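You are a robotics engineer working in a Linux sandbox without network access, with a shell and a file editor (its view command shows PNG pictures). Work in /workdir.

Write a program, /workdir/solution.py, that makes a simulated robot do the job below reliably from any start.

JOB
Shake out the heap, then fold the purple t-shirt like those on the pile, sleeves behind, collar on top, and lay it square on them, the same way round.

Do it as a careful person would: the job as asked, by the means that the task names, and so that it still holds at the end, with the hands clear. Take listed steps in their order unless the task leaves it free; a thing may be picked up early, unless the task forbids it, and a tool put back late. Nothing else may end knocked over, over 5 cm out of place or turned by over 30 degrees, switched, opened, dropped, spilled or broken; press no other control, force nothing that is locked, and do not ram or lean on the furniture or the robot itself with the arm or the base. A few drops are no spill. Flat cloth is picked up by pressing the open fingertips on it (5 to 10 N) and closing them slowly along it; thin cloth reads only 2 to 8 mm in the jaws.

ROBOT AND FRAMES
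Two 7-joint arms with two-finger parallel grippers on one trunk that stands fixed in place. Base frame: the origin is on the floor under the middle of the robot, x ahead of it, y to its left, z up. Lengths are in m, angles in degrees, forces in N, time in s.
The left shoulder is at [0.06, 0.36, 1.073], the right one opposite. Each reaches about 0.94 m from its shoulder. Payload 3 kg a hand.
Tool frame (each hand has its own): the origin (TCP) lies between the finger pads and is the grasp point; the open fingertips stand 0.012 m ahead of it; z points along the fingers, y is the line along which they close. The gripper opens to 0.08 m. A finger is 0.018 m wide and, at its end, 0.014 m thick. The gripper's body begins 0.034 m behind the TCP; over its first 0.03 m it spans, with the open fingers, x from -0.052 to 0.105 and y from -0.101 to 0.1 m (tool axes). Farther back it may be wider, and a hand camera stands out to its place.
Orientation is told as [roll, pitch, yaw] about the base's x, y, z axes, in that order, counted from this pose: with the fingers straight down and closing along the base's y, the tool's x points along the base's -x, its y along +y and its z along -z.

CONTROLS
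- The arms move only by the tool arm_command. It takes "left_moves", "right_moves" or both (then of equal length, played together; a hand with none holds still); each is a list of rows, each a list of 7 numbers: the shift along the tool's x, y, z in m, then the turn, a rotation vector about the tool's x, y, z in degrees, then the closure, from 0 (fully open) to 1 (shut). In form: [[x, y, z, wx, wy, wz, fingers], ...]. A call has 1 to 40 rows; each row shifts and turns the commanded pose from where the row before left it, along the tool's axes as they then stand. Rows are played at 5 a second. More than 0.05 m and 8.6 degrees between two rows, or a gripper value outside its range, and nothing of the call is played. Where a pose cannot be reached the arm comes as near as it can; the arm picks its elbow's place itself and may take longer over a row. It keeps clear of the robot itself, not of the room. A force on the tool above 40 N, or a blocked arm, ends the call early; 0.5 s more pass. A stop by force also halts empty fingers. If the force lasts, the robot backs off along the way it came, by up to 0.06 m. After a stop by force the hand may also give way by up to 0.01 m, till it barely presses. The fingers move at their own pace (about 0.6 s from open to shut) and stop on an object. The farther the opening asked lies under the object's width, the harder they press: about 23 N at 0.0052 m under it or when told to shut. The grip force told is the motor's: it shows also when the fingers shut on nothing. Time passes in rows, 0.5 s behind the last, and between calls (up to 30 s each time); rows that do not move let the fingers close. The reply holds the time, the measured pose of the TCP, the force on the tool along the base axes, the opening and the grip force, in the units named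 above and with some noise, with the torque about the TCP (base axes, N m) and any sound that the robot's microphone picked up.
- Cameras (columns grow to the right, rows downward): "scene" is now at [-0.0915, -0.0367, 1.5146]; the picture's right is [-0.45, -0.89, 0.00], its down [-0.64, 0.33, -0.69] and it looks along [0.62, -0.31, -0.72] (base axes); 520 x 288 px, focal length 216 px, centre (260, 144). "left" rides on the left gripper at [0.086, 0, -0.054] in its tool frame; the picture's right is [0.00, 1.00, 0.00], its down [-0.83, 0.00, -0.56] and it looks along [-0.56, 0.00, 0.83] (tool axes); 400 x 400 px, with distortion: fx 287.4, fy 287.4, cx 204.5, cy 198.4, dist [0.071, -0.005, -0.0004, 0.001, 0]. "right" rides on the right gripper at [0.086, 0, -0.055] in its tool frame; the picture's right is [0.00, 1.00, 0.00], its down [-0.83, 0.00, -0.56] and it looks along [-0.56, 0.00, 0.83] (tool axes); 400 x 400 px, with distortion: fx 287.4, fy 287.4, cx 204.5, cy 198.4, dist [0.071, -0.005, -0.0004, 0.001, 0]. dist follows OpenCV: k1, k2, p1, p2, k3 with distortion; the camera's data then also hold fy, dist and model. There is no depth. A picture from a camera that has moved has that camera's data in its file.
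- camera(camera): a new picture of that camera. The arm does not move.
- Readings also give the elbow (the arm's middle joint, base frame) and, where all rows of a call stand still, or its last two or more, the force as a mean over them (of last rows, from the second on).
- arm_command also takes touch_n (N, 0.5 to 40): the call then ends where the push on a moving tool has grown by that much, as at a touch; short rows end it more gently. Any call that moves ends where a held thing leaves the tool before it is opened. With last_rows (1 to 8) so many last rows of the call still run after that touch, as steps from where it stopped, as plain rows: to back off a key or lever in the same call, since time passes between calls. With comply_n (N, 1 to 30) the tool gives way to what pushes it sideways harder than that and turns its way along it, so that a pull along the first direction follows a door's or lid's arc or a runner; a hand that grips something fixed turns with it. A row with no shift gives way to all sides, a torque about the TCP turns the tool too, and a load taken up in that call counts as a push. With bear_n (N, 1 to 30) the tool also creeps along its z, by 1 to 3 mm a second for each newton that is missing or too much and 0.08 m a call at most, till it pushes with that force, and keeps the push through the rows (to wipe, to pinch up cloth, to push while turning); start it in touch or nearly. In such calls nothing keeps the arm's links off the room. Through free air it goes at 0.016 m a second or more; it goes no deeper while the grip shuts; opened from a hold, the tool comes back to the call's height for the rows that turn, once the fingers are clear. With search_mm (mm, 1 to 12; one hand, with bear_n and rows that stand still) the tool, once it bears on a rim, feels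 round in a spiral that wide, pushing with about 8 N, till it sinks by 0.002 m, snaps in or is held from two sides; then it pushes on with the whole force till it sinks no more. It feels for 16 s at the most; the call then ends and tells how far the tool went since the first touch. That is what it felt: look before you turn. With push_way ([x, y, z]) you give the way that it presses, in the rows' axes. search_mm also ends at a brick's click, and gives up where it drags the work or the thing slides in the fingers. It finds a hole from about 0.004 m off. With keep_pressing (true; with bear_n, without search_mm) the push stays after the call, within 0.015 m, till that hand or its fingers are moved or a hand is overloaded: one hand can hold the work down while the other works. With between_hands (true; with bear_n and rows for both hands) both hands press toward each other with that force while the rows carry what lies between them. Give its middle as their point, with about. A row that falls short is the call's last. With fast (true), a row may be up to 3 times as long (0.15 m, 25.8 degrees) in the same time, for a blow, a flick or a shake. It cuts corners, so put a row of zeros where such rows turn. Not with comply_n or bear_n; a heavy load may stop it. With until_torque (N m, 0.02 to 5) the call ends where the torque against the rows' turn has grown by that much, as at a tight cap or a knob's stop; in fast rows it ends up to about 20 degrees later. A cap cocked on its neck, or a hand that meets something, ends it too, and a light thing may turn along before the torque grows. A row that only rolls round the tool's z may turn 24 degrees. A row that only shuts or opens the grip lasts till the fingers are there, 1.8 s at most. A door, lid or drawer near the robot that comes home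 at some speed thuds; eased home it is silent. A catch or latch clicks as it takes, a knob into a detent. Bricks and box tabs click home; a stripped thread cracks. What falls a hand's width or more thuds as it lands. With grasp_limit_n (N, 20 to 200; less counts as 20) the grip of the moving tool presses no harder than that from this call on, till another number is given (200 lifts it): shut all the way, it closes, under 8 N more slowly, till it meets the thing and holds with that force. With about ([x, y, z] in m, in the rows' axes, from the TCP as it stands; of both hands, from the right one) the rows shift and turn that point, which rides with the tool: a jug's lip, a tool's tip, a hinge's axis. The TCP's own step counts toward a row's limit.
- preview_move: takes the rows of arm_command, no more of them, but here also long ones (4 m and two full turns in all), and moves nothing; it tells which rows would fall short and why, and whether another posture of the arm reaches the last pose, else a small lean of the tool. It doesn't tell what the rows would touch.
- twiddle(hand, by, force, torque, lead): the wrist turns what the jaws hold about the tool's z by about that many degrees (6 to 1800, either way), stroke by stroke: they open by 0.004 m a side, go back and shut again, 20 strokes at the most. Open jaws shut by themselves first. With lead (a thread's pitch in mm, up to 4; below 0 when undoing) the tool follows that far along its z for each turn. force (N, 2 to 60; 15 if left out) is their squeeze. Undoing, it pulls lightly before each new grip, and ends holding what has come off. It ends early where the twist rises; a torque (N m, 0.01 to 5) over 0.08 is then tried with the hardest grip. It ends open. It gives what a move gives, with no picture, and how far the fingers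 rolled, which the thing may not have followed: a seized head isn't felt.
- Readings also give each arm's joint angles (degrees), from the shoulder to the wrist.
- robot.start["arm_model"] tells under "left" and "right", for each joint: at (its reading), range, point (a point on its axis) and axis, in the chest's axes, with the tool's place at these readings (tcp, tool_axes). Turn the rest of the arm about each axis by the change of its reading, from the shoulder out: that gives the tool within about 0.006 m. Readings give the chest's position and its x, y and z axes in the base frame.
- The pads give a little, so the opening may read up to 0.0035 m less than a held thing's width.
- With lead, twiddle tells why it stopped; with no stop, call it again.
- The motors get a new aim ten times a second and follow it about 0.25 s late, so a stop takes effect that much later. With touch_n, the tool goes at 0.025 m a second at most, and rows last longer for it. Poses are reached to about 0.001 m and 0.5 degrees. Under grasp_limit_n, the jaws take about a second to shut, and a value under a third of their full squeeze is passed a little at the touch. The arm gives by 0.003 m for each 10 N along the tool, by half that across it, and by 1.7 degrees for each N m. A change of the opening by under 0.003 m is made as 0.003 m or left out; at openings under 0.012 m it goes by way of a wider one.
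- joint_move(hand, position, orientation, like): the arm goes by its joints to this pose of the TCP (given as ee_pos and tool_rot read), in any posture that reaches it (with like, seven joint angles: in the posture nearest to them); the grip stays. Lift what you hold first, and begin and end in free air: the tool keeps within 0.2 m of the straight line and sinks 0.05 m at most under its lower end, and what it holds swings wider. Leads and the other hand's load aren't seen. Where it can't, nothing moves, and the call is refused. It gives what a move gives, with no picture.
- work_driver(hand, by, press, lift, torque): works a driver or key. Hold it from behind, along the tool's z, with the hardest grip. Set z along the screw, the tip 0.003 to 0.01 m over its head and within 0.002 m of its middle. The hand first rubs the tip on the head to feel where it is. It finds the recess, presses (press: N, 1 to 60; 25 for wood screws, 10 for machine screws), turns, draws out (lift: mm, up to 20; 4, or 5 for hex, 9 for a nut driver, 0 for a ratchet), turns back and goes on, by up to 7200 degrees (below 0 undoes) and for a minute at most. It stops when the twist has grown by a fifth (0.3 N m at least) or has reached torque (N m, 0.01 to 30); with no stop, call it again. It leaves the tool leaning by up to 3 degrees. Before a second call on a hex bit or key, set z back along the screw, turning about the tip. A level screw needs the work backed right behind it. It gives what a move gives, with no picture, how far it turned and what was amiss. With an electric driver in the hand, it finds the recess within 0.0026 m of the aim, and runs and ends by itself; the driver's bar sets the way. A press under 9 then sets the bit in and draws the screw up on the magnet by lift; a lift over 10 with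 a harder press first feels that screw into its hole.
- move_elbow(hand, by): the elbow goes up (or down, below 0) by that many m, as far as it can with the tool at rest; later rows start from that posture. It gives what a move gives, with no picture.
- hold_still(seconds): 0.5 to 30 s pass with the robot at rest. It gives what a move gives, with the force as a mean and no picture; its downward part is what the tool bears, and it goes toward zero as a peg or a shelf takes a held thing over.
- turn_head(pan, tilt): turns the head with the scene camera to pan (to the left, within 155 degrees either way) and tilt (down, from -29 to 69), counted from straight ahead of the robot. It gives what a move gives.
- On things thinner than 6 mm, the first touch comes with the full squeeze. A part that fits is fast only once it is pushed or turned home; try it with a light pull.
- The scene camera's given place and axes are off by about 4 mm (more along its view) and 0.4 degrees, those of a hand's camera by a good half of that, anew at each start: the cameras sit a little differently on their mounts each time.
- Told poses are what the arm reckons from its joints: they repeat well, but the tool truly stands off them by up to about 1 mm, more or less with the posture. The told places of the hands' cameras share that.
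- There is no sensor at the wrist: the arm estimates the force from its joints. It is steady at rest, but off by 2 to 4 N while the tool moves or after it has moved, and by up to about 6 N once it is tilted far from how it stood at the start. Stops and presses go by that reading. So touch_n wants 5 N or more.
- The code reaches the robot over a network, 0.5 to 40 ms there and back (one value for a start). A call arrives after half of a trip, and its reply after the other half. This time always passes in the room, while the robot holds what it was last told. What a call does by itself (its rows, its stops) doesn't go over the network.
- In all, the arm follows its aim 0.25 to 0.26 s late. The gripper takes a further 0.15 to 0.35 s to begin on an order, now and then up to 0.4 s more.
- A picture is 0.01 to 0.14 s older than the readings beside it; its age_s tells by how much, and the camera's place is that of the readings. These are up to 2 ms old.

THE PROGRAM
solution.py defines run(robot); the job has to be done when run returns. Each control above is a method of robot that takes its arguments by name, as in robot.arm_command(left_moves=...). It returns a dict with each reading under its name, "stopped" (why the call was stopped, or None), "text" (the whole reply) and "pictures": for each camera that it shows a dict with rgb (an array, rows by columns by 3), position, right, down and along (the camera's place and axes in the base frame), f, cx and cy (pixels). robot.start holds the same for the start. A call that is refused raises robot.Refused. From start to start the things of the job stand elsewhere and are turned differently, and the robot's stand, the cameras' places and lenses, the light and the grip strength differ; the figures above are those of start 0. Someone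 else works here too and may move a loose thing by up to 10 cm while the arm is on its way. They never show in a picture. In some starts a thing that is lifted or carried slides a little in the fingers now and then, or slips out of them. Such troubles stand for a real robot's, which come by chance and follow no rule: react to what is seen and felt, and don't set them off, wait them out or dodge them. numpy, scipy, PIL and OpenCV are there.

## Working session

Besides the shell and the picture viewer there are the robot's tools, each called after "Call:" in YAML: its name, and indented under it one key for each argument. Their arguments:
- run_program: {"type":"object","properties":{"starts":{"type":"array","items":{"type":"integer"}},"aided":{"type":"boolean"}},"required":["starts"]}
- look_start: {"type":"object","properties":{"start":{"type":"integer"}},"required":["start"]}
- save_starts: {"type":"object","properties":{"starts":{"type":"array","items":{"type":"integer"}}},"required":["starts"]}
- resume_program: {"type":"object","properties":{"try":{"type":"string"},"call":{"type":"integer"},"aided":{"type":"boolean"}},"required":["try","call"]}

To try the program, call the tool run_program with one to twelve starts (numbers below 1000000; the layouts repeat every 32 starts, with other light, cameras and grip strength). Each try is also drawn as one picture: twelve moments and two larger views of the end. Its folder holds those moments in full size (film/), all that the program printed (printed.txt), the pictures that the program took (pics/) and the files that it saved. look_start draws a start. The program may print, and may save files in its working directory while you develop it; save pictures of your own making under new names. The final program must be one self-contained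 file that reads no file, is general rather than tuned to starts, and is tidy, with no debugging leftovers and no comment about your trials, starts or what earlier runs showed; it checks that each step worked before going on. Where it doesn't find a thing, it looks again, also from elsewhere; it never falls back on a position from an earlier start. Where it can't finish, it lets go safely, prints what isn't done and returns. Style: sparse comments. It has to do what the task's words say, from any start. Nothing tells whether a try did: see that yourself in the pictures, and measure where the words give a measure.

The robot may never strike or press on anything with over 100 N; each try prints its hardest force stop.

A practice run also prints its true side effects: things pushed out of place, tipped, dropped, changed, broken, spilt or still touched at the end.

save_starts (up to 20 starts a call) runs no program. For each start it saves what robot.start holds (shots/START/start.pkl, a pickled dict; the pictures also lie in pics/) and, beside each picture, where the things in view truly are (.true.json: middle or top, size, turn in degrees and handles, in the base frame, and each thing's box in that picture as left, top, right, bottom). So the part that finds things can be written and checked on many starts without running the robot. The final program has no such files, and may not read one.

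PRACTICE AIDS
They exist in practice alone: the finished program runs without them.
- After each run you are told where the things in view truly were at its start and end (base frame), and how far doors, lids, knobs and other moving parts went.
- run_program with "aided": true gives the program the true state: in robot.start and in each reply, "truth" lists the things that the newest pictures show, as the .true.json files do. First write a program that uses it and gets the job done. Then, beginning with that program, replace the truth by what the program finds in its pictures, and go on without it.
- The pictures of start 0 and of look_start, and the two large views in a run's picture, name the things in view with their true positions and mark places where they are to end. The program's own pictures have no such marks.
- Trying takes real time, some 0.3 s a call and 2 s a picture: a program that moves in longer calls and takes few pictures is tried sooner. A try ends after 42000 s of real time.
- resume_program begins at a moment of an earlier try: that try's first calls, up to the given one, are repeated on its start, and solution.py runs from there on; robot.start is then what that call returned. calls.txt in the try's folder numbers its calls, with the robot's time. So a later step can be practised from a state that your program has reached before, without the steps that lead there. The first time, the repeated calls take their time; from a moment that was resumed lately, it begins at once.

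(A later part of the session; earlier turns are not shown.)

```bash
cd /workdir && cat dev/vis.py dev/shirt.py dev/pile.py; cat build.sh; cat dev/dbg.py; cat dev/x6.py; cat ed.py; cat res.py; cat sm.sh
```

```text
class Sheet:
    """A picture redrawn on a plane: cell (row, column) lies at origin + (row * rows + column * columns) * CELL."""

    def __init__(self, pic, origin, rows, columns, size):
        self.origin, self.axes = np.asarray(origin, float), np.array([rows, columns], float)
        cells = np.moveaxis(np.indices([int(s / CELL) for s in size]), 0, -1)
        self.uv = project(pic, self.place(cells)).astype(np.float32)
        self.rgb = self.draw(pic["rgb"])
        self.seen = self.draw(clear_view(pic).astype(np.uint8) * 255) > 250

    def draw(self, image):
        return cv2.remap(image, self.uv[..., 0], self.uv[..., 1], cv2.INTER_LINEAR)

    def place(self, cells):
        return self.origin + np.asarray(cells) * CELL @ self.axes

    def cell(self, points):
        points = np.asarray(points, float)
        n = points.shape[-1]
        return (points - self.origin[:n]) @ self.axes[:, :n].T / CELL

    def points(self, mask):
        return self.place(np.argwhere(mask))

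    def outline(self, mask):
        contours = cv2.findContours(mask.astype(np.uint8), cv2.RETR_EXTERNAL, cv2.CHAIN_APPROX_NONE)[0]
        return self.place(max(contours, key=len)[:, 0, ::-1])

    def sample(self, image, points):
        return ndimage.map_coordinates(image.astype(np.float32), np.moveaxis(self.cell(points), -1, 0), order=1, mode="nearest")


def clear_view(pic):
    seen = np.ones(pic["rgb"].shape[:2], np.uint8)
    seen[:3], seen[-3:], seen[:, :3], seen[:, -3:] = 0, 0, 0, 0
    for corners in pic.get("fingers", ()):
        cv2.fillConvexPoly(seen, cv2.convexHull(project(pic, corners).astype(np.int32)), 0)
    return seen > 0


def finger_corners(p, R, width):
    shape = np.array([(x, y, z) for x in (-0.012, 0.012) for z, ys in ((0.015, (-0.003, 0.017)), (-0.036, (0.003, 0.04)))
                      for y in ys]) + [0, width / 2, 0]
    return [p + (shape * [1, s, 1]) @ R.T for s in (1, -1)]


def from_above(pic, z):
    return Sheet(pic, [1.15, 0.45, z], [-1, 0, 0], [0, -1, 0], (0.9, 1.6))


def fit_box(points, heading):
    """The tightest rectangle: a frame in its middle, turned as nearly to heading as it goes, and its size in that."""
    middle, _, angle = cv2.minAreaRect((points[:, :2] * 1000).astype(np.float32))
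    box = Frame(np.array(middle) / 1000, heading + wrap(4 * (angle - heading)) / 4)
    return box, np.ptp(box.local(points), axis=0)


def find_table(pic, z):
    """The frame at the table's front left corner."""
    sheet = from_above(pic, z)
    tone = cv2.GaussianBlur(np.log(sheet.rgb.astype(np.float32) + 20), (0, 0), 1.5)
    step = np.hypot(*np.gradient(tone, axis=(0, 1))).max(-1)
    plain = ndimage.binary_erosion(sheet.seen & (step < 0.036), iterations=8)
    labels, count = ndimage.label(plain)
    ahead = sheet.place(np.moveaxis(np.indices(plain.shape), 0, -1))
    inner = labels[plain & (ahead[..., 0] > 0.52) & (ahead[..., 1] < 0.1) & ~purple(sheet.rgb)]
    if len(inner) < 1000:
        return None
    top = labels == np.argmax(np.bincount(inner))
    border = top & ~ndimage.binary_erosion(top) & ndimage.binary_erosion(sheet.seen, iterations=14)
    normals = np.stack(np.gradient(ndimage.gaussian_filter(top.astype(np.float32), 3)), -1)[border]
    rim = sheet.points(border)[:, :2]
    best = None
    for heading in np.arange(-15, 15.1, 0.25):
        votes, corner = [], np.zeros(2)
        for outward in (way(heading + 180), way(heading + 90)):
            facing = normals @ outward > 0.9 * np.linalg.norm(normals, axis=1)
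            counts, edges = np.histogram(rim[facing] @ outward, np.arange(-1, 1, CELL))
            counts = ndimage.gaussian_filter1d(counts.astype(float), 1.0)
            votes.append(counts.max())
            corner += outward * (edges[np.argmax(counts)] + 11 * CELL)
        if best is None or sum(votes) > sum(best[0]):
            best = votes, corner, heading
    return Frame(*best[1:]) if min(best[0]) > 10 else None


def find_pile(pic, z, heading, topped=False):
    """The frame of the pile, which is topped once the purple shirt lies on it."""
    sheet = from_above(pic, z)
    r, g, b = np.moveaxis(np.log(cv2.GaussianBlur(sheet.rgb, (0, 0), 1.0).astype(np.float32) + 8), -1, 0)
    yellow = g - b
    wood = np.percentile(yellow[sheet.seen & ~purple(sheet.rgb)], 35)
    mask = sheet.seen & (yellow > wood + 0.36) & (r - g < 0.5 * yellow) & (r > g - 0.1) & (g > np.median(g[sheet.seen]) - 0.4)
    if topped:
        mask = ndimage.binary_closing(mask | sheet.seen & purple(sheet.rgb), iterations=3)
    mask = largest(ndimage.binary_opening(ndimage.binary_fill_holes(mask), iterations=3))
    if mask.sum() * CELL ** 2 < 0.04:
        return None
    pile, size = fit_box(sheet.outline(mask), heading)
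    dbg("pile", pile, size)  #D
    return pile if abs(size - PILE).max() < (0.08 if topped else 0.03) else None


# The flat shirt, as (across from its middle line, up from its hem).
HEM, CUFF, NECK = np.array([0.233, 0.0]), np.array([0.345, 0.522]), np.array([0.074, 0.672])
HALF = np.array([HEM, (0.233, 0.395), (0.275, 0.378), CUFF, (0.088, 0.654), NECK, (0.04, 0.652)])
PATTERN = np.vstack([HALF, HALF[::-1] * [-1, 1]])
RIM = np.vstack([np.linspace(p, q, int(np.linalg.norm(q - p) / 0.02), endpoint=False)
                 for p, q in zip(PATTERN, np.roll(PATTERN, -1, 0))])
FOLD = 0.13
STRIP, PACKET = np.array([0.278, 0.67]), np.array([0.28, 0.358])
COLLAR, COLLAR_TIPS = 0.193, 0.013
INSET = 0.016
STATIONS = np.arange(0.1, 0.61, 0.05)
READY, DIAGONAL, CUFFS = ("hem", "shoulder"), ("hem", "far cuff"), ("cuff", "cuff")
# The hanging shirt by what the left and the right hand hold: their span, then its depth every 5 cm across, in cm.
OUTLINES = [
    (READY, 61, 16, 43, 43, 43, 43, 43, 42, 42, 44, 50, 53, 53, 44),
    (DIAGONAL, 79, 10, 16, 21, 42, 42, 41, 40, 38, 35, 32, 24, 17, 7),
    (DIAGONAL, 75, 10, 16, 22, 43, 43, 43, 42, 41, 39, 38, 33, 29, 20),
    (DIAGONAL, 72, 12, 38, 38, 37, 37, 37, 36, 35, 33, 29, 26, 19, 11),
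    (CUFFS, 68, 7, 17, 50, 51, 51, 51, 51, 51, 51, 51, 50, 17, 7),
    (("side", "far cuff"), 68, 16, 23, 28, 48, 49, 48, 47, 45, 43, 40, 33, 27, 13),
    (("hem", "cuff"), 56, 43, 44, 45, 46, 47, 50, 51, 59, 60, 58, 42, 4, 0),
    (("hem", "neck"), 69, 16, 32, 36, 39, 38, 35, 33, 31, 29, 26, 27, 28, 27),
    (("hem", "far shoulder"), 74, 10, 18, 24, 31, 33, 34, 35, 34, 32, 29, 27, 24, 19),
    (("hem", "hem"), 42, 0, 0, 53, 55, 61, 61, 60, 61, 61, 55, 53, 0, 0),
    (("twist", "twist"), 74, 12, 18, 23, 27, 30, 30, 29, 24, 19, 15, 11, 9, 6),
]
# For a hold: the hand that moves on to a hanging corner, how far to the right that is sought, and the hold this gives.
NEXT_CORNER = {
    CUFFS: ("left", -0.8, DIAGONAL),
    ("hem", "cuff"): ("right", 0.0, DIAGONAL),
    ("far cuff", "hem"): ("right", 0.2, CUFFS),
    ("far cuff", "side"): ("right", 0.2, CUFFS),
    ("side", "far cuff"): ("left", -0.2, CUFFS),
}
# From other holds the right hand begins anew, best at a cuff, which is sought so far to the right.
FREE_CUFF = {("hem", "neck"): 0.6, ("hem", "far shoulder"): 0.4, ("hem", "hem"): 1.0,
             ("far shoulder", "hem"): -0.4, ("shoulder", "hem"): -0.3}


def upright(pic, a, b):
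    """The picture on the upright plane through a and b; columns run from a toward b."""
    along = unit(at(b - a, 0))
    return Sheet(pic, (a + b) / 2 - 0.55 * along, -UP, along, (0.9, 1.1))


def cloth(sheet):
    mask = largest(ndimage.binary_opening(purple(sheet.rgb) & sheet.seen, iterations=2))
    if mask.sum() * CELL ** 2 < 0.003:
        raise Trouble("the shirt is not in view")
    return mask


def inside(sheet, inset):
    """The shirt's points that lie at least inset within its outline."""
    points = sheet.points(ndimage.distance_transform_edt(ndimage.binary_fill_holes(cloth(sheet))) * CELL > inset)
    if len(points) * CELL ** 2 < 0.01:
        raise Trouble("the shirt lies crumpled")
    return points


def far_edge(inner):
    return np.array([inner[abs(inner[:, 1] - v) < 0.02, 0].max(initial=0) + INSET for v in STATIONS])


def find_print(sheet, heading):
    """The frame at the foot of the print, whose second axis runs toward the hem."""
    mask, green = cloth(sheet), sheet.rgb[..., 1]
    points = sheet.points(ndimage.binary_fill_holes(mask) & ~mask & (green > 1.3 * np.median(green[mask])))
    if len(points) * CELL ** 2 < 0.001:
        raise Trouble("the shirt's front does not show")
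    box, size = fit_box(points[np.linalg.norm(points - np.median(points, 0), axis=1) < 0.12], heading)
    return Frame(box.place([0, size[1] / 2]), box.heading)


def best_corner(sheet, merit):
    """The point of the shirt's outline, and the way inward there, that merit(points, inward, sharpness) likes best."""
    mask = ndimage.binary_fill_holes(cloth(sheet))
    points = sheet.outline(mask)[:, :2]
    points = points[sheet.sample(ndimage.binary_erosion(sheet.seen, iterations=6), points) > 0.5]
    if not len(points):
        raise Trouble("no edge of the shirt is in view")
    soft = cv2.GaussianBlur(mask.astype(np.float32), (0, 0), 0.016 / CELL)
    inward = np.stack([sheet.sample(g, points) for g in np.gradient(soft)], -1) @ sheet.axes[:, :2]
    inward /= np.linalg.norm(inward, axis=1, keepdims=True) + 1e-9
    best = np.argmax(merit(points, inward, 2 - 4 * sheet.sample(soft, points)))
    return points[best], inward[best]


class Hang:
    """The outline of a shirt that hangs taut between the hands, as (right of their middle, below them)."""

    def __init__(self, mask, span):
        self.points, self.span = np.argwhere(ndimage.binary_fill_holes(mask))[:, ::-1] * CELL - [0.55, 0], span

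    def corner(self, sideways=0.0):
        low = self.points[self.points[:, 1] > 0.45 * self.points[:, 1].max()]
        return low[np.argmax(low @ [sideways, 1])]

    def hold(self, expected=None):
        """What the left and the right hand have hold of, if the outline tells."""
        outline = [self.span, *(self.points[abs(self.points[:, 0] - x) < 0.012, 1].max(initial=0) for x in np.linspace(-0.3, 0.3, 13))]
        misfit, hold = min((np.minimum(abs(np.r_[span, depths[::turn]] / 100 - outline), 0.12).mean() - 0.008 * (hold[::turn] == expected),
                            hold[::turn]) for hold, span, *depths in OUTLINES for turn in (1, -1))
        dbg("hang", self.span, misfit, hold)  #D
        return hold if misfit < 0.064 else None


def fit_pattern(sheet, mask, guess, rim):
    """The frame near guess that puts these pattern points on the outline, and each one's distance outside it."""
    outside = (ndimage.distance_transform_edt(~mask) - ndimage.distance_transform_edt(mask)) * CELL

    def frame(v):
        return Frame(guess.origin + v[:2], guess.heading + 100 * v[2])

    def misses(v):
        return sheet.sample(outside, frame(v).place(rim))

    fits = [optimize.least_squares(misses, [x, y, 0], bounds=(-0.14, 0.14), loss="cauchy", f_scale=0.005, max_nfev=30)
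            for x in (-0.02, 0.02) for y in (-0.03, 0.02, 0.07)]
    best = min(fits, key=lambda fit: fit.cost)
    return frame(best.x), best.fun


def pushed(middle, heading, side, length, bend):
    """The pile after a push toward side (counted from its heading) along an arc of bend degrees a metre."""
    turn = length * bend
    return middle + length * np.sinc(turn / 360) * way(heading + side + turn / 2), heading + turn


def push_point(middle, heading, side, bend, gap):
    """Where the fingers stand for that push: the tighter the arc, the farther from the middle of the edge."""
    depth, width = (np.where(side % 180 == turn, *PILE) for turn in (0, 90))
    aside = np.clip(bend / 2500, 0.065 - width / 2, width / 2 - 0.065)
    return middle - (depth / 2 + 0.016 + gap) * way(heading + side) + aside * way(heading + side - 90)


def pile_miss(middle, heading, goal):
    """How far the pile's ends are from goal's; the collar's end counts most."""
    collar, fold = (np.linalg.norm((middle + u * way(heading)).T - goal.place([u, 0]), axis=-1) for u in (0.19, -0.19))
    return 0.75 * collar + 0.25 * fold


def plan_pushes(pile, goal, table, fence):
    """Up to three pushes (side, length, bend) toward goal that stay in reach, on the table and right of fence."""
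    def pushes(plans):
        return [(90 * np.round(side) % 360, length * (length > 0.006), bend * np.where(np.round(side) % 2, *BEND))
                for side, length, bend in plans]

    def cost(plans):
        middle, heading, total = pile.origin[:, None], pile.heading, 0
        for side, length, bend in pushes(plans):
            for share in (0, 0.5, 1):
                pose = pushed(middle, heading, side, share * length, bend)
                fingers = push_point(*pose, side, bend, 0.035 * (share == 0)).T
                depth, across = table.local(pose[0].T).T
                left = across - [0.14, 0.18] @ abs(way(pose[1] - table.heading))
                reach = np.linalg.norm(fingers - SHOULDER["right"][:2], axis=1)
                beyond = [reach - 0.8, 0.335 - reach, fence + 0.06 - table.local(fingers)[:, 1]]
                beyond += [0.085 - depth, depth - 0.37, fence - left] if share else []
                total += (length > 0) * (0.0007 + 3 * np.maximum(beyond, 0).sum(0))
            middle, heading = pose
            total += length * (0.01 + (bend / 2500) ** 2)
        return total + pile_miss(middle, heading, goal)

    random = np.random.default_rng(0)
    plans = random.uniform([[0], [0], [-1]], [[4], [0.6], [1]], (3, 3, 6000)) ** [[1], [2], [1]]
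    for scatter in np.geomspace(0.3, 0.01, 40):
        best = plans[..., np.argsort(cost(plans))[:200]]
        change = random.normal(0, [[0.25], [0.2 * scatter], [2 * scatter]], (3, 3, 3000))
        plans = np.dstack([best, np.clip(best.repeat(15, -1) + change, [[-9], [0], [-1]], [[9], [0.4], [1]])])
    return [tuple(map(float, push)) for push in pushes(best[..., 0]) if push[1]]
#!/bin/bash
cd /workdir
if [ "$1" = final ]; then cat dev/base.py dev/vis.py dev/shirt.py dev/pile.py dev/job.py | grep -v '#D$' > solution.py
else cat dev/base.py dev/vis.py dev/shirt.py dev/pile.py dev/job.py dev/dbg.py $1 > solution.py; fi
python3 -m py_compile solution.py


import sys, time
LOG = open("trace.txt", "w")
def _f(x):
    if isinstance(x, Frame): return "Frame(%s,%.1f)" % (_f(x.origin), x.heading)
    if isinstance(x, dict): return "{" + ",".join("%s:%s" % (k, _f(v)) for k, v in x.items()) + "}"
    if isinstance(x, (list, tuple, np.ndarray)): return "[" + ",".join(map(_f, x)) + "]"
    return "%.4g" % round(x, 4) if isinstance(x, (float, np.floating)) else str(x)
def dbg(*a):
    print("#", *map(_f, a), file=LOG, flush=True)
LAST = []
def snap(sheet):
    im = sheet.rgb[..., ::-1].copy(); im[~sheet.seen] //= 3
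    LAST[:] = [sheet, im, "v%03d.jpg" % CALLS[0]]
    cv2.imwrite(LAST[2], im, [cv2.IMWRITE_JPEG_QUALITY, 95])
def mark(points, r=4):
    if not LAST: return
    for c in LAST[0].cell(np.array(points)[:, :2]): cv2.circle(LAST[1], (int(c[1]), int(c[0])), r, (0, 255, 0) if r > 1 else (0, 0, 255), 1)
    cv2.imwrite(LAST[2], LAST[1], [cv2.IMWRITE_JPEG_QUALITY, 95])
_note = Arms.note
CALLS = [0]
def _noted(self, reply):
    _note(self, reply); CALLS[0] += 1
    f, names = sys._getframe(1), []
    while f and f.f_code.co_name != "run":
        if f.f_code.co_name not in ("play", "path", "move", "<listcomp>"): names.append(f.f_code.co_name)
        f = f.f_back
    s = self.state
    if reply.get("pictures") and names[0] == "look":
        print("%d %.1f %s %s" % (CALLS[0], s["time"], "<".join(names[:3]), list(reply["pictures"])), file=LOG)
        for x in reply.get("truth", []):
            if "purple" in x["name"]: print("    T", _f(x.get("own_corners")), _f(x.get("neck")), x.get("lies_open"), file=LOG)
            if "folded" in x["name"] and set(names) & {"see_pile"}: print("    P", x["name"][7], x["centre"], x["yaw"] + 90, file=LOG)
    else:
        print("%d %.1f %s" % (CALLS[0], s["time"], "<".join(names[:3])), time.strftime("%H:%M:%S"), reply.get("stopped") or "", file=LOG)
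        for h in HANDS:
            print("    " + h[0], _f(s[h + "_ee_pos"]), _f(np.round(s[h + "_tool_rot"])), "F", _f(s[h + "_contact_force"]), "w", s[h + "_width"], s[h + "_grip_force"], "e", _f(np.round(s[h + "_elbow"], 2)), "q", _f(np.round(s[h + "_joint angles"])), file=LOG)
        for l in s["text"].split("\n"):
            if l and not l.startswith(("left_", "right_", "chest", "head", "time", "taken", "left joints allow", "right joints allow", "stopped")): print("    !", l, file=LOG)
    LOG.flush()
    return reply
Arms.note = _noted


PATIENCE = 480
def swap(file, start, end, text):
    s=open(file).read(); a=s.index(start); b=s.index(end,a+1) if end else len(s)
    open(file,'w').write(s[:a]+text+s[b:])
def sub(file, old, new):
    s=open(file).read(); assert s.count(old)>=1,(old,s.count(old)); open(file,'w').write(s.replace(old,new))
J,B,V,S='dev/job.py','dev/base.py','dev/vis.py','dev/shirt.py'
from hang import *
import tools; tools.dbg=lambda *a:None
# res.py 027_84 ... : pile before, shirt just laid, shirt at the end, all in the pile's frame
def crop(pic,F,z,res=0.001):
    U,V=np.meshgrid(np.arange(0.24,-0.24,-res),np.arange(-0.2,0.2,res),indexing='ij')
    P=np.dstack([F.place(np.stack([U,V],-1)),U*0+z]); uv=project(pic,P).astype(np.float32)
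    return cv2.remap(pic['rgb'],uv[...,0],uv[...,1],cv2.INTER_CUBIC)
def cont(m): return max(cv2.findContours(m.astype(np.uint8),cv2.RETR_EXTERNAL,cv2.CHAIN_APPROX_NONE)[0],key=len)
def ext(m):
    if not m.any(): return np.zeros(4,int)
    r,c=np.nonzero(m); return np.array([c.min()-200,c.max()-200,240-r.max(),240-r.min()])
def mid(m):
    rows=[np.nonzero(x)[0] for x in m[120:380]]; cols=[np.nonzero(x)[0] for x in m.T[100:300]]
    return np.round([np.median([x[0] for x in rows if len(x)])-200,np.median([x[-1] for x in rows if len(x)])-200,240-np.median([x[-1] for x in cols if len(x)]),240-np.median([x[0] for x in cols if len(x)])])
ims=[]
for a in sys.argv[1:]:
    run=glob.glob('runs/%s_*start%s'%tuple(a.split('_')))[0]; S=states(run)
    J=[i for i,s in enumerate(S) if 'judge' in s['where']]
    if not J: print(a,'no judge'); continue
    j=J[-1]; top=S[j]['top']; b=[s for s in S[:j] if 'see_pile' in s['where']][-1]
    pic=load(b['file']); F=find_pile(pic,top+0.036,90); im0=crop(pic,F,top+0.029)
    r,g,bl=np.moveaxis(im0.astype(float)+8,-1,0); y=np.log(g/bl); y0=np.percentile(y,85)
    ym=largest(ndimage.binary_opening(ndimage.binary_fill_holes((y>y0-0.3)&(r>0.9*g)&(r<1.4*g)&(np.log(r/g)<0.4*y)&(abs(np.arange(400)-200)<146)),iterations=5))
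    im1=crop(load(S[j]['file']),F,top+0.045); m1=largest(ndimage.binary_fill_holes(purple(im1)))
    pic=load(S[-1]['file']); G=find_pile(pic,top+0.045,0,True) or F; im2=crop(pic,G,top+0.045); m2=largest(ndimage.binary_fill_holes(purple(im2)))
    print(a,'(left right fold collar) pile',ext(ym),'| shirt extreme',ext(m1)-ext(ym),'median',mid(m1)-mid(ym),'| size',np.diff(ext(ym))[::2],np.diff(ext(m1))[::2],'end',np.diff(ext(m2))[::2])
    for im in (im0,im1): cv2.drawContours(im,[cont(ym)],0,(255,0,0),1)
    cv2.putText(im0,a,(3,470),0,0.7,(255,0,0),2)
    ims+=[x[...,::-1].copy() for x in (im0,im1,im2)]
mont(ims,'pics/m.png',6 if len(ims)>6 else 3,0.76 if len(ims)>6 else 1.2)
for r in runs/$1_start*; do echo "== $r"; awk '/^[0-9]/{c=$1;t=int($2)} /^# hang/{h=$3" "$4} /^# length/{printf "L%s(%s) ", $3, c} /^# hold/{$1="";$2="";print c,t,$0,h} /^# flat/{print c,t,"flat",$5,$7; next} /^# (TROUBLE|box|berth|judge|unwind)/{print c,t,$0}' $r/trace.txt | sed 's/Frame//g' | cut -c1-120; done
```

```bash
cd /workdir && diff -rq dev dev_032 | head; python3 res.py 032_161 032_163 032_167 032_169 032_172 032_174 032_179 032_180 032_162 032_165; grep -h "# judge" runs/032_*/trace.txt; grep -h "# roll" runs/032_*/trace.txt
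```

```text
032_161 (left right fold collar) pile [-140  143 -179  181] | shirt extreme [ -1  25 -26  -6] median [  8.  16. -16. -12.] | size [283 360] [309 380] end [294 367]
032_163 (left right fold collar) pile [-139  143 -178  184] | shirt extreme [-16  11  -7   7] median [-13.   7.   4.  10.] | size [282 362] [309 376] end [296 367]
032_167 (left right fold collar) pile [-138  142 -178  182] | shirt extreme [  6  13 -12   3] median [ 3. 10. -9.  2.] | size [280 360] [287 375] end [284 364]
032_169 (left right fold collar) pile [-137  144 -176  181] | shirt extreme [  6  20 -19   7] median [  9.  15. -16.  -1.] | size [281 357] [295 383] end [287 379]
032_172 (left right fold collar) pile [-140  143 -178  182] | shirt extreme [-10  12 -12  -4] median [-9.  6. -3. -1.] | size [283 360] [305 368] end [292 351]
032_174 (left right fold collar) pile [-138  143 -178  179] | shirt extreme [-14  22 -13  13] median [ 4. 15. -8.  7.] | size [281 357] [317 383] end [302 373]
032_179 (left right fold collar) pile [-140  144 -179  182] | shirt extreme [ -4  31 -13   1] median [11. 23. -5. -5.] | size [284 361] [319 375] end [307 364]
032_180 (left right fold collar) pile [-139  143 -179  183] | shirt extreme [ 0  9 14  1] median [ 4.  5. 15.  3.] | size [282 362] [291 349] end [281 344]
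032_162 (left right fold collar) pile [-136  141 -175  179] | shirt extreme [16 39 10 -7] median [ 20.  21.  11. -11.] | size [277 354] [300 337] end [291 336]
032_165 (left right fold collar) pile [-137  143 -176  179] | shirt extreme [-18  24  -3   7] median [ -5.   2.   1. -12.] | size [280 355] [322 365] end [0 0]
# judge [-0.006,-0.011,0.012,0.018] [0.004,-0.012,0.02,0.026] -1.245
# judge [-0.0185,-0.0125,0.0111,-0.0134] [-0.0157,-0.0145,0.0325,-0.0118] 1.289
# judge [0.0134,0.0075,-0.0022,-0.0029] [0.0181,0.0043,0.0065,0.0075] -0.3117
# judge [0.0081,-0.0044,0.003,-0.0012] [0.0183,-0.0019,0.0186,0.0023] -3.394
# judge [-0.0065,-0.0024,0.003,0.0098] [-0.0043,-0.0012,0.007,0.0122] -0.4775
# judge [-0.011,-0.001,0.0083,0.0151] [-0.0063,0.0008,0.0163,0.0181] -0.108
# judge [-0.0028,-0.0254,0.0041,0.0008] [0.0003,-0.0332,0.0093,0.0057] 1.999
# judge [0.0057,-0.0048,0.0007,0.0038] [0.0131,-0.0083,0.0065,0.0129] 0.0119
# judge [-0.0007,0.0035,0.0097,0.0074] [0.0149,0.0053,0.0173,0.0129] -1.8
# judge [-0.007,-0.006,0.017,0.005] [0.007,-0.003,0.027,0.015] -0.8069
# judge [-0.002,0.0012,-0.0024,-0.0134] [0.0036,-0.0025,0.004,-0.0115] 2.034
# roll -0.058 0.348 [[-0.1074,-0],[0.1146,0]]
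# roll -0.0373 0.3377 [[-0.1052,0.0072],[0.12,-0.0072]]
# roll -0.0589 0.3483 [[-0.1201,0.0006],[0.1145,-0.0006]]
# roll -0.068 0.3409 [[-0.1372,-0.0053],[0.0976,0.0053]]
# roll -0.055 0.3491 [[-0.1081,-0.0005],[0.1139,0.0005]]
# roll -0.0626 0.3491 [[-0.1119,0.0006],[0.1101,-0.0006]]
# roll -0.052 0.346 [[-0.1186,-0.002],[0.1034,0.002]]
# roll -0.0476 0.3486 [[-0.1092,-0.0002],[0.1128,0.0002]]
# roll -0.0586 0.3429 [[-0.111,-0.0052],[0.111,0.0052]]
# roll -0.046 0.35 [[-0.1079,-0],[0.1141,0]]
# roll -0.0315 0.3289 [[-0.1052,0.0079],[0.1168,-0.0079]]
```

```bash
cd /workdir && grep -n -B6 -A3 "force" runs/032_start{170,174,179,162}*/trace.txt 2>/dev/null | cut -c1-230 | head -90; ls runs | grep 032
```

```text
runs/032_start170/trace.txt-3-    r [0.5795,-0.6406,1.199] [0,15,0] F [-0.3,0.4,-0.3] w 0.08 0.0 e [0.22,-0.42,1.35] q [-12,17,-17,77,-2,101,-29]
runs/032_start170/trace.txt-4-2 1.6 look<search<survey ['left']
runs/032_start170/trace.txt-5-    T [[0.781,-0.187,0.746],[0.691,-0.291,0.746],[0.652,-0.169,0.747],[0.778,-0.261,0.745]] [0.597,-0.397,0.753] 0.13
runs/032_start170/trace.txt-6-3 3.6 survey<persist 21:37:27 
runs/032_start170/trace.txt-7-    l [0.5369,0.0171,0.7893] [-0,0,-0] F [0.1,0.4,-0.2] w 0.08 0.0 e [0.26,0.22,1.29] q [35,33,1,118,-0,29,36]
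runs/032_start170/trace.txt-8-    r [0.58,-0.6398,1.199] [-0,15,0] F [0.2,0.3,0] w 0.08 0.1 e [0.22,-0.42,1.35] q [-12,16,-17,77,-3,101,-29]
runs/032_start170/trace.txt:9:4 7.2 survey<persist 21:37:30 stopped in row 15 (left hand): the force on the tool changed by as much as was asked; the commanded pose now lies on the row's line, as far along as the tool got
runs/032_start170/trace.txt-10-    l [0.5366,0.0174,0.7566] [-0,0,-0] F [-1.3,0.9,1.2] w 0.08 0.0 e [0.27,0.21,1.27] q [35,38,1,117,-0,26,36]
runs/032_start170/trace.txt-11-    r [0.58,-0.6395,1.199] [-0,15,0] F [0.3,0.3,0.1] w 0.08 0.1 e [0.22,-0.42,1.35] q [-12,16,-17,77,-3,101,-29]
runs/032_start170/trace.txt-12-5 8.2 survey<persist 21:37:31 
--
runs/032_start170/trace.txt-456-    P y [0.737, -0.813, 0.774] 0.0
runs/032_start170/trace.txt-457-    P t [0.743, -0.811, 0.753] -2.0
runs/032_start170/trace.txt-458-# pile Frame([0.729,-0.813],0.0) [0.346,0.274]
runs/032_start170/trace.txt-459-154 299.0 drag<fetch_pile<stack 23:43:58 
runs/032_start170/trace.txt-460-    l [0.4834,0.2007,1.043] [0,-0,-50] F [-1.3,0.6,0.4] w 0.0797 0.1 e [0.06,0.37,1.4] q [26,-14,-5,139,-2,55,-28]
runs/032_start170/trace.txt-461-    r [0.7298,-0.765,0.8071] [0,-6,-31] F [-1.1,-0.6,0.6] w 0.08 0.1 e [0.31,-0.55,1.16] q [-40,60,13,66,-15,49,6]
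runs/032_start170/trace.txt:462:155 301.0 drag<fetch_pile<stack 23:44:00 stopped in row 7 (right hand): the force on the tool changed by as much as was asked; the commanded pose now lies on the row's line, as far along as the tool
runs/032_start170/trace.txt-463-    l [0.4834,0.2007,1.043] [0,-0,-50] F [-1.4,0.6,0.6] w 0.0797 0.0 e [0.06,0.37,1.4] q [26,-15,-5,139,-2,55,-28]
runs/032_start170/trace.txt-464-    r [0.7302,-0.7635,0.7952] [0,-6,-31] F [-0.1,-2.1,1.6] w 0.08 0.1 e [0.32,-0.55,1.15] q [-39,62,13,65,-15,48,6]
runs/032_start170/trace.txt-465-156 307.4 drag<fetch_pile<stack 23:44:15 
--
runs/032_start170/trace.txt-474-    r [0.5167,-0.5343,1.123] [-0,16,-21] F [0.5,-0.4,0.7] w 0.08 0.1 e [0.13,-0.38,1.39] q [-36,-2,14,111,0,87,-0]
runs/032_start170/trace.txt-475-159 310.3 look<search<see_pile ['right']
runs/032_start170/trace.txt-476-    T [[0.589,-0.008,0.765],[0.619,0.015,0.768],[0.554,0.119,0.749],[0.537,0.11,0.754]] [0.596,0.021,0.746] 0.14
runs/032_start170/trace.txt-477-    P y [0.579, -0.557, 0.774] 0.0
runs/032_start170/trace.txt-478-    P t [0.585, -0.555, 0.753] -2.0
runs/032_start170/trace.txt-479-# pile Frame([0.572,-0.557],0.0) [0.348,0.274]
runs/032_start170/trace.txt:480:160 315.3 push<fetch_pile<stack 23:44:25 stopped in row 22 (right hand): the force on the tool passed its limit at 40 N (the readings are from after the stop); the commanded pose is now the measured
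runs/032_start170/trace.txt-481-    l [0.4835,0.2008,1.043] [0,-0,-50] F [-0.7,0.7,0.5] w 0.0797 0.0 e [0.06,0.37,1.4] q [26,-15,-5,139,-2,55,-28]
runs/032_start170/trace.txt-482-    r [0.4793,-0.6726,0.7671] [0,-7,18] F [-0.3,-0.6,3.1] w 0.08 0.0 e [0.24,-0.49,1.31] q [-35,29,-0,132,22,16,-74]
runs/032_start170/trace.txt-483-    ! stops so far: 1, the hardest at 40 N
--
runs/032_start170/trace.txt-496-    P t [0.645, -0.544, 0.753] 17.0
runs/032_start170/trace.txt-497-# pile Frame([0.6398,-0.5438],19.5) [0.3519,0.2782]
runs/032_start170/trace.txt-498-164 320.1 drag<fetch_pile<stack 23:44:30 
runs/032_start170/trace.txt-499-    l [0.4832,0.2008,1.044] [0,-0,-50] F [-0.6,1,-0.2] w 0.0797 0.2 e [0.06,0.37,1.4] q [26,-15,-5,139,-2,55,-28]
runs/032_start170/trace.txt-500-    r [0.6405,-0.493,0.8063] [0,0,-13] F [-0.4,-0.6,1.8] w 0.08 0.0 e [0.29,-0.41,1.3] q [-12,32,-1,116,1,32,-1]
runs/032_start170/trace.txt-501-    ! stops so far: 1, the hardest at 40 N
runs/032_start170/trace.txt:502:165 322.3 drag<fetch_pile<stack 23:44:33 stopped in row 8 (right hand): the force on the tool changed by as much as was asked; the commanded pose now lies on the row's line, as far along as the tool
runs/032_start170/trace.txt-503-    l [0.4833,0.2006,1.043] [0,-0,-50] F [-0.3,0.9,-0.1] w 0.0797 0.0 e [0.06,0.37,1.4] q [26,-14,-5,139,-2,55,-28]
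runs/032_start170/trace.txt-504-    r [0.6407,-0.4936,0.7943] [0,0,-13] F [-1.9,-0.5,2.1] w 0.08 0.0 e [0.3,-0.41,1.29] q [-12,34,-1,116,1,31,-1]
runs/032_start170/trace.txt-505-    ! stops so far: 1, the hardest at 40 N
--
runs/032_start170/trace.txt-540-    P t [0.711, -0.292, 0.753] 85.0
runs/032_start170/trace.txt-541-# pile Frame([0.7087,-0.3035],87.1) [0.3501,0.2742]
runs/032_start170/trace.txt-542-174 342.3 drag<fetch_pile<stack 23:45:03 
runs/032_start170/trace.txt-543-    l [0.4833,0.2004,1.044] [0,-0,-50] F [-0.9,-0.7,1.4] w 0.0797 0.1 e [0.06,0.37,1.4] q [26,-14,-5,139,-1,55,-28]
runs/032_start170/trace.txt-544-    r [0.7081,-0.252,0.8065] [0,1,10] F [0.2,-1.1,1.4] w 0.08 0.0 e [0.32,-0.28,1.26] q [21,41,-13,101,13,40,-8]
runs/032_start170/trace.txt-545-    ! stops so far: 1, the hardest at 40 N
runs/032_start170/trace.txt:546:175 344.4 drag<fetch_pile<stack 23:45:05 stopped in row 8 (right hand): the force on the tool changed by as much as was asked; the commanded pose now lies on the row's line, as far along as the tool
runs/032_start170/trace.txt-547-    l [0.4834,0.2005,1.043] [0,-0,-50] F [-0.6,-0.5,1.5] w 0.0797 0.0 e [0.06,0.37,1.4] q [26,-14,-5,139,-1,55,-28]
runs/032_start170/trace.txt-548-    r [0.7099,-0.2531,0.7945] [0,0,10] F [1.4,-0.7,1.5] w 0.08 0.0 e [0.32,-0.28,1.25] q [21,42,-12,100,14,39,-8]
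runs/032_start170/trace.txt-549-    ! stops so far: 1, the hardest at 40 N
--
runs/032_start170/trace.txt-895-    P t [0.749, -0.813, 0.753] -2.0
runs/032_start170/trace.txt-896-# pile Frame([0.729,-0.816],0.0) [0.346,0.276]
runs/032_start170/trace.txt-897-259 525.6 drag<return_pile<tidy 00:41:49 
runs/032_start170/trace.txt-898-    l [0.4831,0.2014,1.045] [0,-0,-50] F [-0.6,-1.4,0.1] w 0.08 0.1 e [0.06,0.36,1.4] q [19,-15,2,139,1,55,-30]
runs/032_start170/trace.txt-899-    r [0.7302,-0.7682,0.8052] [-0,-6,-31] F [-0.1,0.5,1.4] w 0.08 0.0 e [0.34,-0.51,1.16] q [-25,61,-10,65,11,49,-5]
runs/032_start170/trace.txt-900-    ! stops so far: 1, the hardest at 40 N
runs/032_start170/trace.txt:901:260 527.6 drag<return_pile<tidy 00:41:52 stopped in row 7 (right hand): the force on the tool changed by as much as was asked; the commanded pose now lies on the row's line, as far along as the tool
runs/032_start170/trace.txt-902-    l [0.4831,0.2015,1.045] [0,-0,-50] F [-0.5,-1.3,0] w 0.08 0.0 e [0.06,0.36,1.4] q [19,-15,2,139,1,55,-30]
runs/032_start170/trace.txt-903-    r [0.7305,-0.7661,0.7942] [-0,-6,-31] F [0.6,-0.3,5.1] w 0.08 0.0 e [0.34,-0.51,1.15] q [-25,62,-10,65,11,48,-5]
runs/032_start170/trace.txt-904-    ! stops so far: 1, the hardest at 40 N
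--
runs/032_start174/trace.txt-3-    r [0.5802,-0.6399,1.2] [0,15,0] F [0.2,0.6,1.1] w 0.08 0.0 e [0.21,-0.42,1.35] q [-16,16,-12,77,-4,101,-29]
runs/032_start174/trace.txt-4-2 1.5 look<search<survey ['left']
runs/032_start174/trace.txt-5-    T [[0.606,-0.269,0.737],[0.684,-0.155,0.737],[0.736,-0.272,0.738],[0.601,-0.195,0.736]] [0.764,-0.038,0.744] 0.13
runs/032_start174/trace.txt-6-3 3.3 survey<persist 21:37:31 
runs/032_start174/trace.txt-7-    l [0.5178,0.1105,0.7894] [0,0,0] F [-2.5,1.1,-0.5] w 0.08 0.0 e [0.25,0.27,1.32] q [23,26,5,132,-5,23,32]
runs/032_start174/trace.txt-8-    r [0.5802,-0.6401,1.2] [-0,15,0] F [-0.5,0.7,1.4] w 0.08 0.0 e [0.21,-0.42,1.35] q [-16,16,-12,77,-4,101,-28]
runs/032_start174/trace.txt:9:4 7.7 survey<persist 21:37:34 stopped in row 19 (left hand): the force on the tool changed by as much as was asked; the commanded pose now lies on the row's line, as far along as the tool got
runs/032_start174/trace.txt-10-    l [0.518,0.1095,0.7476] [0,0,0] F [-0.6,0.5,1] w 0.08 0.1 e [0.28,0.26,1.29] q [24,32,4,130,-6,18,33]
runs/032_start174/trace.txt-11-    r [0.5803,-0.6401,1.2] [-0,15,0] F [0.4,1,1.6] w 0.08 0.1 e [0.21,-0.42,1.35] q [-16,16,-12,77,-4,101,-28]
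runs/032_start174/trace.txt-12-5 8.6 survey<persist 21:37:35 
--
runs/032_start174/trace.txt-362-    P y [0.807, -0.787, 0.765] 0.0
runs/032_start174/trace.txt-363-    P t [0.814, -0.792, 0.744] -1.0
runs/032_start174/trace.txt-364-# pile Frame([0.799,-0.783],0.0) [0.342,0.274]
runs/032_start174/trace.txt-365-121 221.1 drag<fetch_pile<stack 22:58:23 
runs/032_start174/trace.txt-366-    l [0.441,0.2863,1.035] [0,0,-50] F [-1.2,1.4,-0.9] w 0.08 0.1 e [0.04,0.52,1.36] q [-119,38,132,149,-31,62,-14]
runs/032_start174/trace.txt-367-    r [0.7945,-0.7326,0.7982] [0,-18,-27] F [-0.3,1.4,1.2] w 0.08 0.1 e [0.34,-0.52,1.14] q [-31,64,7,63,-9,35,4]
runs/032_start174/trace.txt:368:122 223.0 drag<fetch_pile<stack 22:58:25 stopped in row 7 (right hand): the force on the tool changed by as much as was asked; the commanded pose now lies on the row's line, as far along as the tool
runs/032_start174/trace.txt-369-    l [0.441,0.2864,1.035] [0,0,-50] F [-0.9,1.3,-0.7] w 0.08 0.0 e [0.04,0.52,1.36] q [-119,38,132,149,-31,62,-14]
runs/032_start174/trace.txt-370-    r [0.7941,-0.7326,0.7885] [0,-18,-27] F [-0.4,0.6,1.5] w 0.08 0.0 e [0.34,-0.52,1.13] q [-31,66,7,62,-9,34,4]
runs/032_start174/trace.txt-371-123 228.7 drag<fetch_pile<stack 22:58:39 
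--
runs/032_start174/trace.txt-380-    r [0.5892,-0.5448,1.115] [0,15,-19] F [-1,1.3,1.4] w 0.08 0.1 e [0.19,-0.41,1.37] q [-22,10,3,96,-0,89,0]
runs/032_start174/trace.txt-381-126 231.0 look<search<see_pile ['right']
032_start161
032_start162
032_start163
032_start165
032_start167
032_start169
032_start170
032_start172
032_start174
032_start176
032_start179
032_start180
```

View /workdir/pics/m.png

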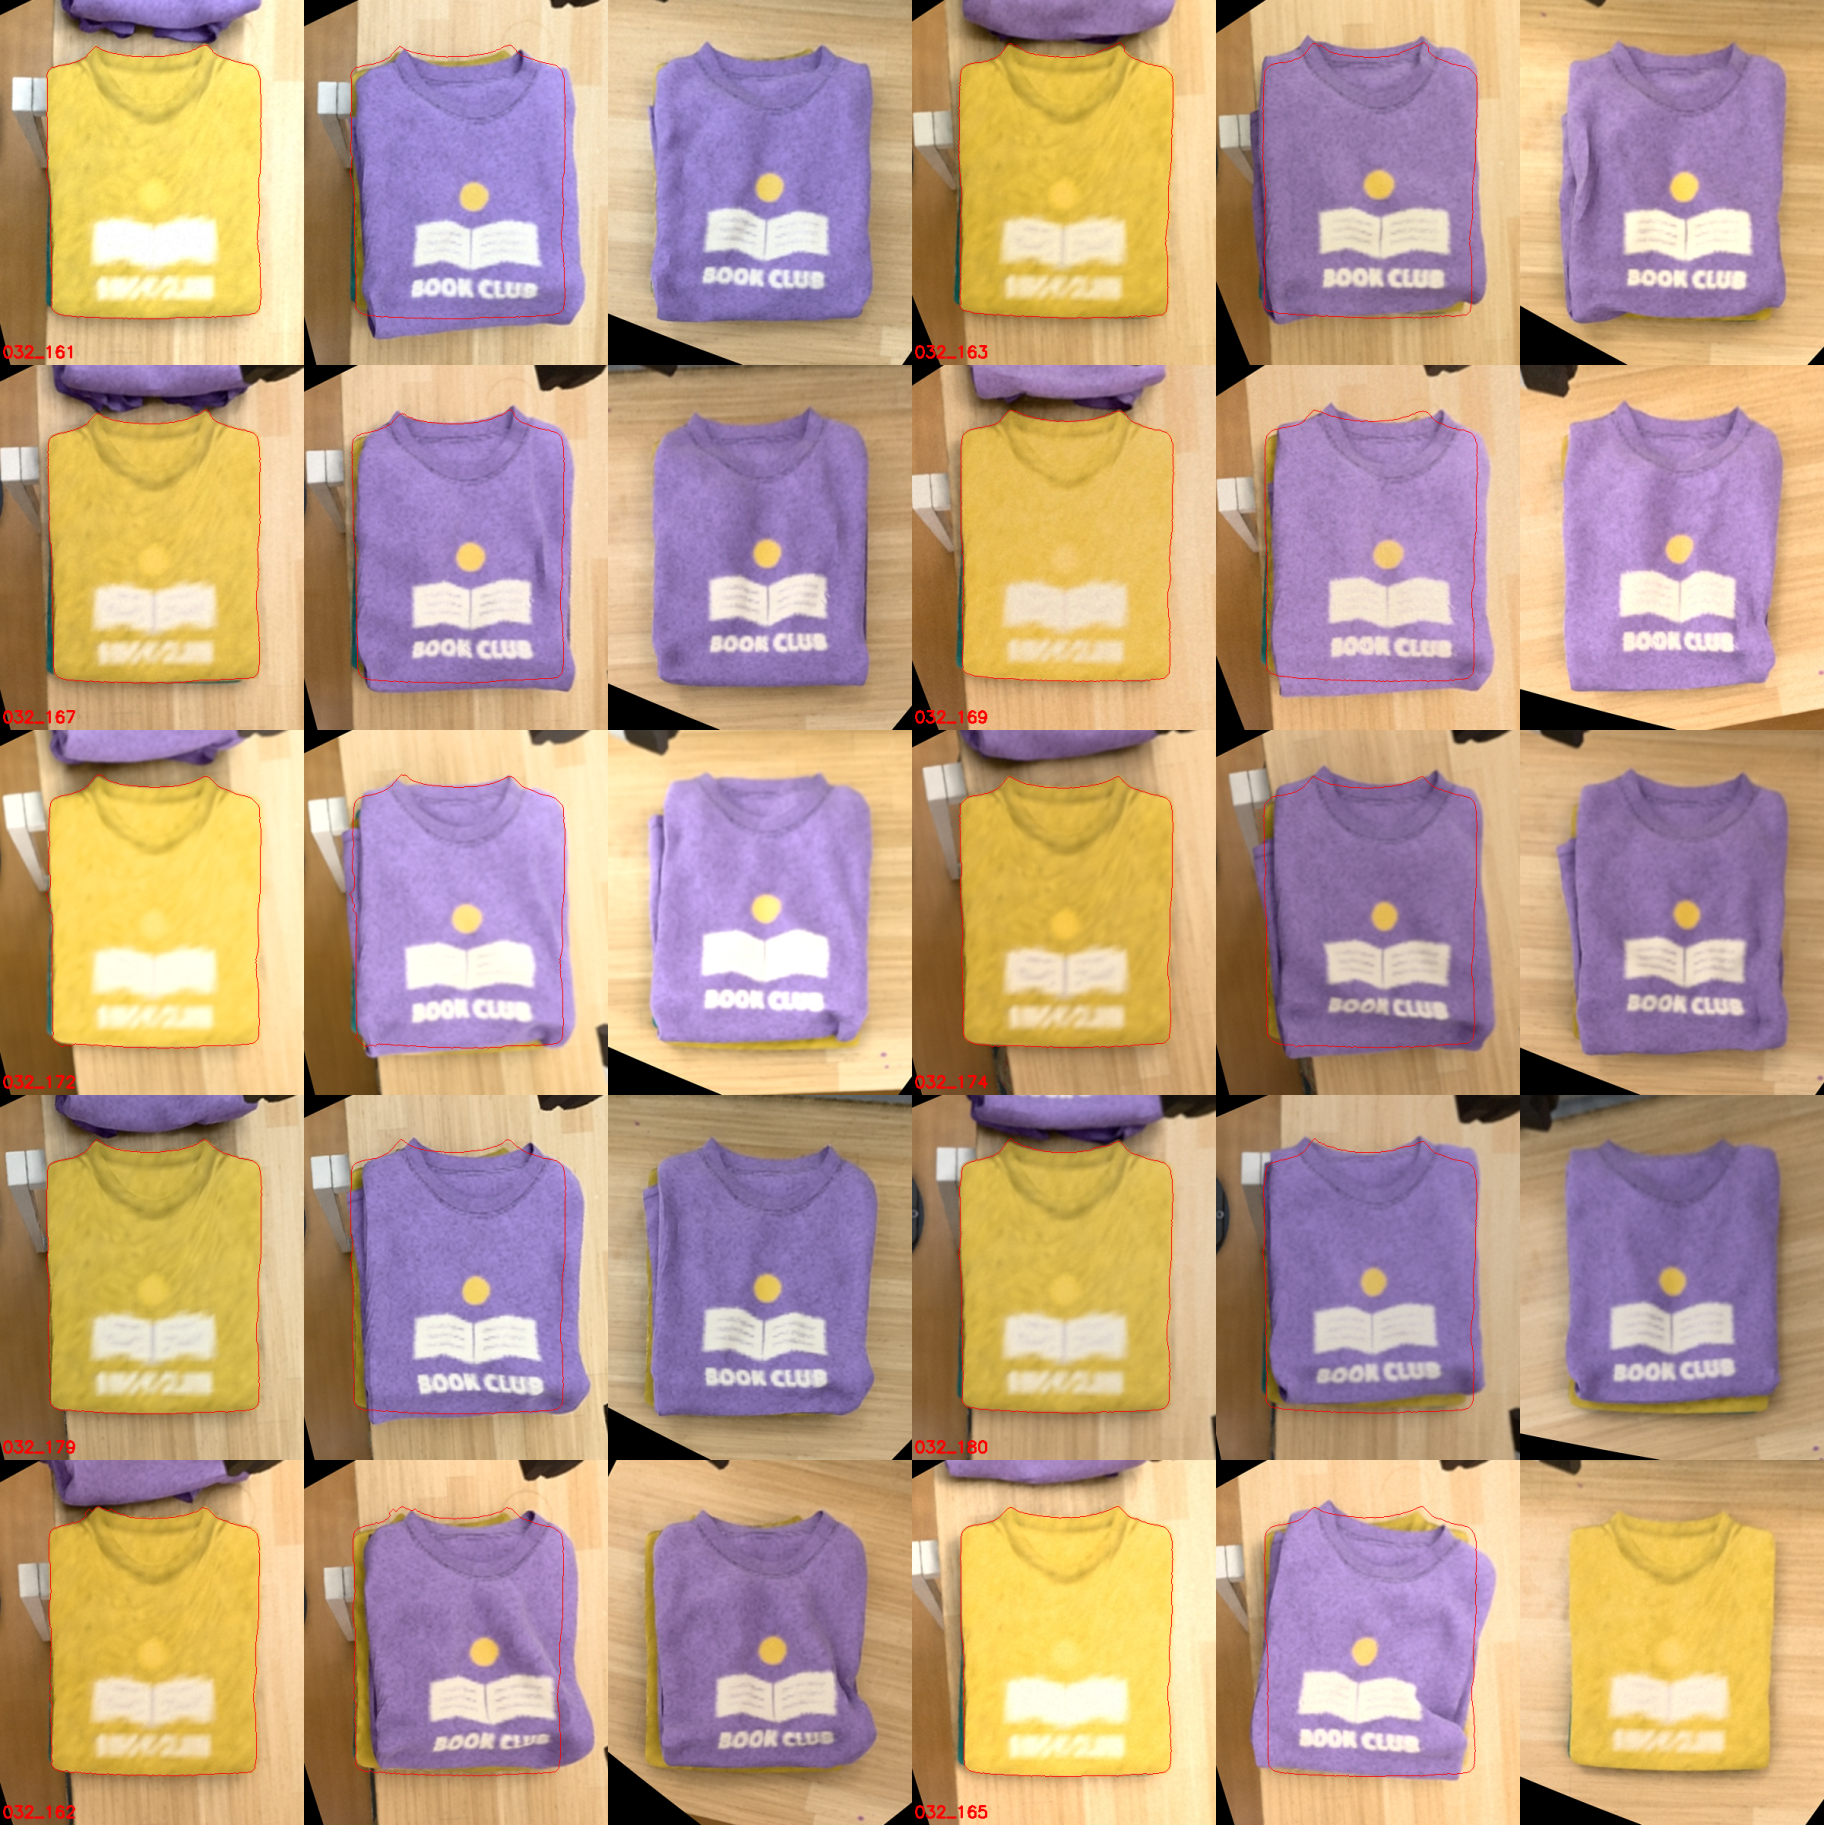

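```bash
cd /workdir && grep -h -A2 "passed its limit" runs/032_*/trace.txt runs/029_*/trace.txt | grep -v "^    l" | cut -c1-130; for s in 170 174 179 162; do cat runs/032_start$s/printed.txt | head -20; done
```

```text
268 540.8 push<slide_pile<return_pile 00:44:32 stopped in row 33 (right hand): the force on the tool passed its limit at 40 N (the
    r [0.6353,-0.4125,0.7677] [-0,-7,-67] F [-0.4,1.4,-0.5] w 0.0796 0.0 e [0.3,-0.47,1.27] q [-33,39,26,118,-47,31,96]
--
160 315.3 push<fetch_pile<stack 23:44:25 stopped in row 22 (right hand): the force on the tool passed its limit at 40 N (the readi
    r [0.4793,-0.6726,0.7671] [0,-7,18] F [-0.3,-0.6,3.1] w 0.08 0.0 e [0.24,-0.49,1.31] q [-35,29,-0,132,22,16,-74]
--
127 237.6 push<fetch_pile<stack 22:58:53 stopped in row 30 (right hand): the force on the tool passed its limit at 40 N (the readi
    r [0.6439,-0.6968,0.7538] [1,-6,32] F [-0.7,0.8,1.6] w 0.08 0.1 e [0.3,-0.52,1.22] q [-34,48,3,97,7,33,-70]
--
136 258.2 push<fetch_pile<stack 23:16:16 stopped in row 30 (right hand): the force on the tool passed its limit at 40 N (the readi
    r [0.5811,-0.6898,0.7555] [1,-6,30] F [0.5,-1.1,2.3] w 0.0797 0.1 e [0.28,-0.51,1.26] q [-35,41,2,111,10,26,-73]
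--
77 141.6 grip<gather<pinch 16:33:42 stopped in row 6 (left hand): the force on the tool passed its limit at 40 N (the readings are
    r [0.5969,-0.3515,1.287] [-0,-20,1] F [1.7,0.9,0.6] w 0.0042 22.2 e [0.06,-0.44,1.39] q [53,-22,-42,110,-20,68,14]
fold: the shirt does not lie neatly on the pile
fold: the shirt did not open out
Not done: the shirt does not lie neatly folded on the pile.
fold: the shirt would not lie flat
fold: the shirt does not lie neatly on the pile
Not done: the shirt does not lie neatly folded on the pile.
```

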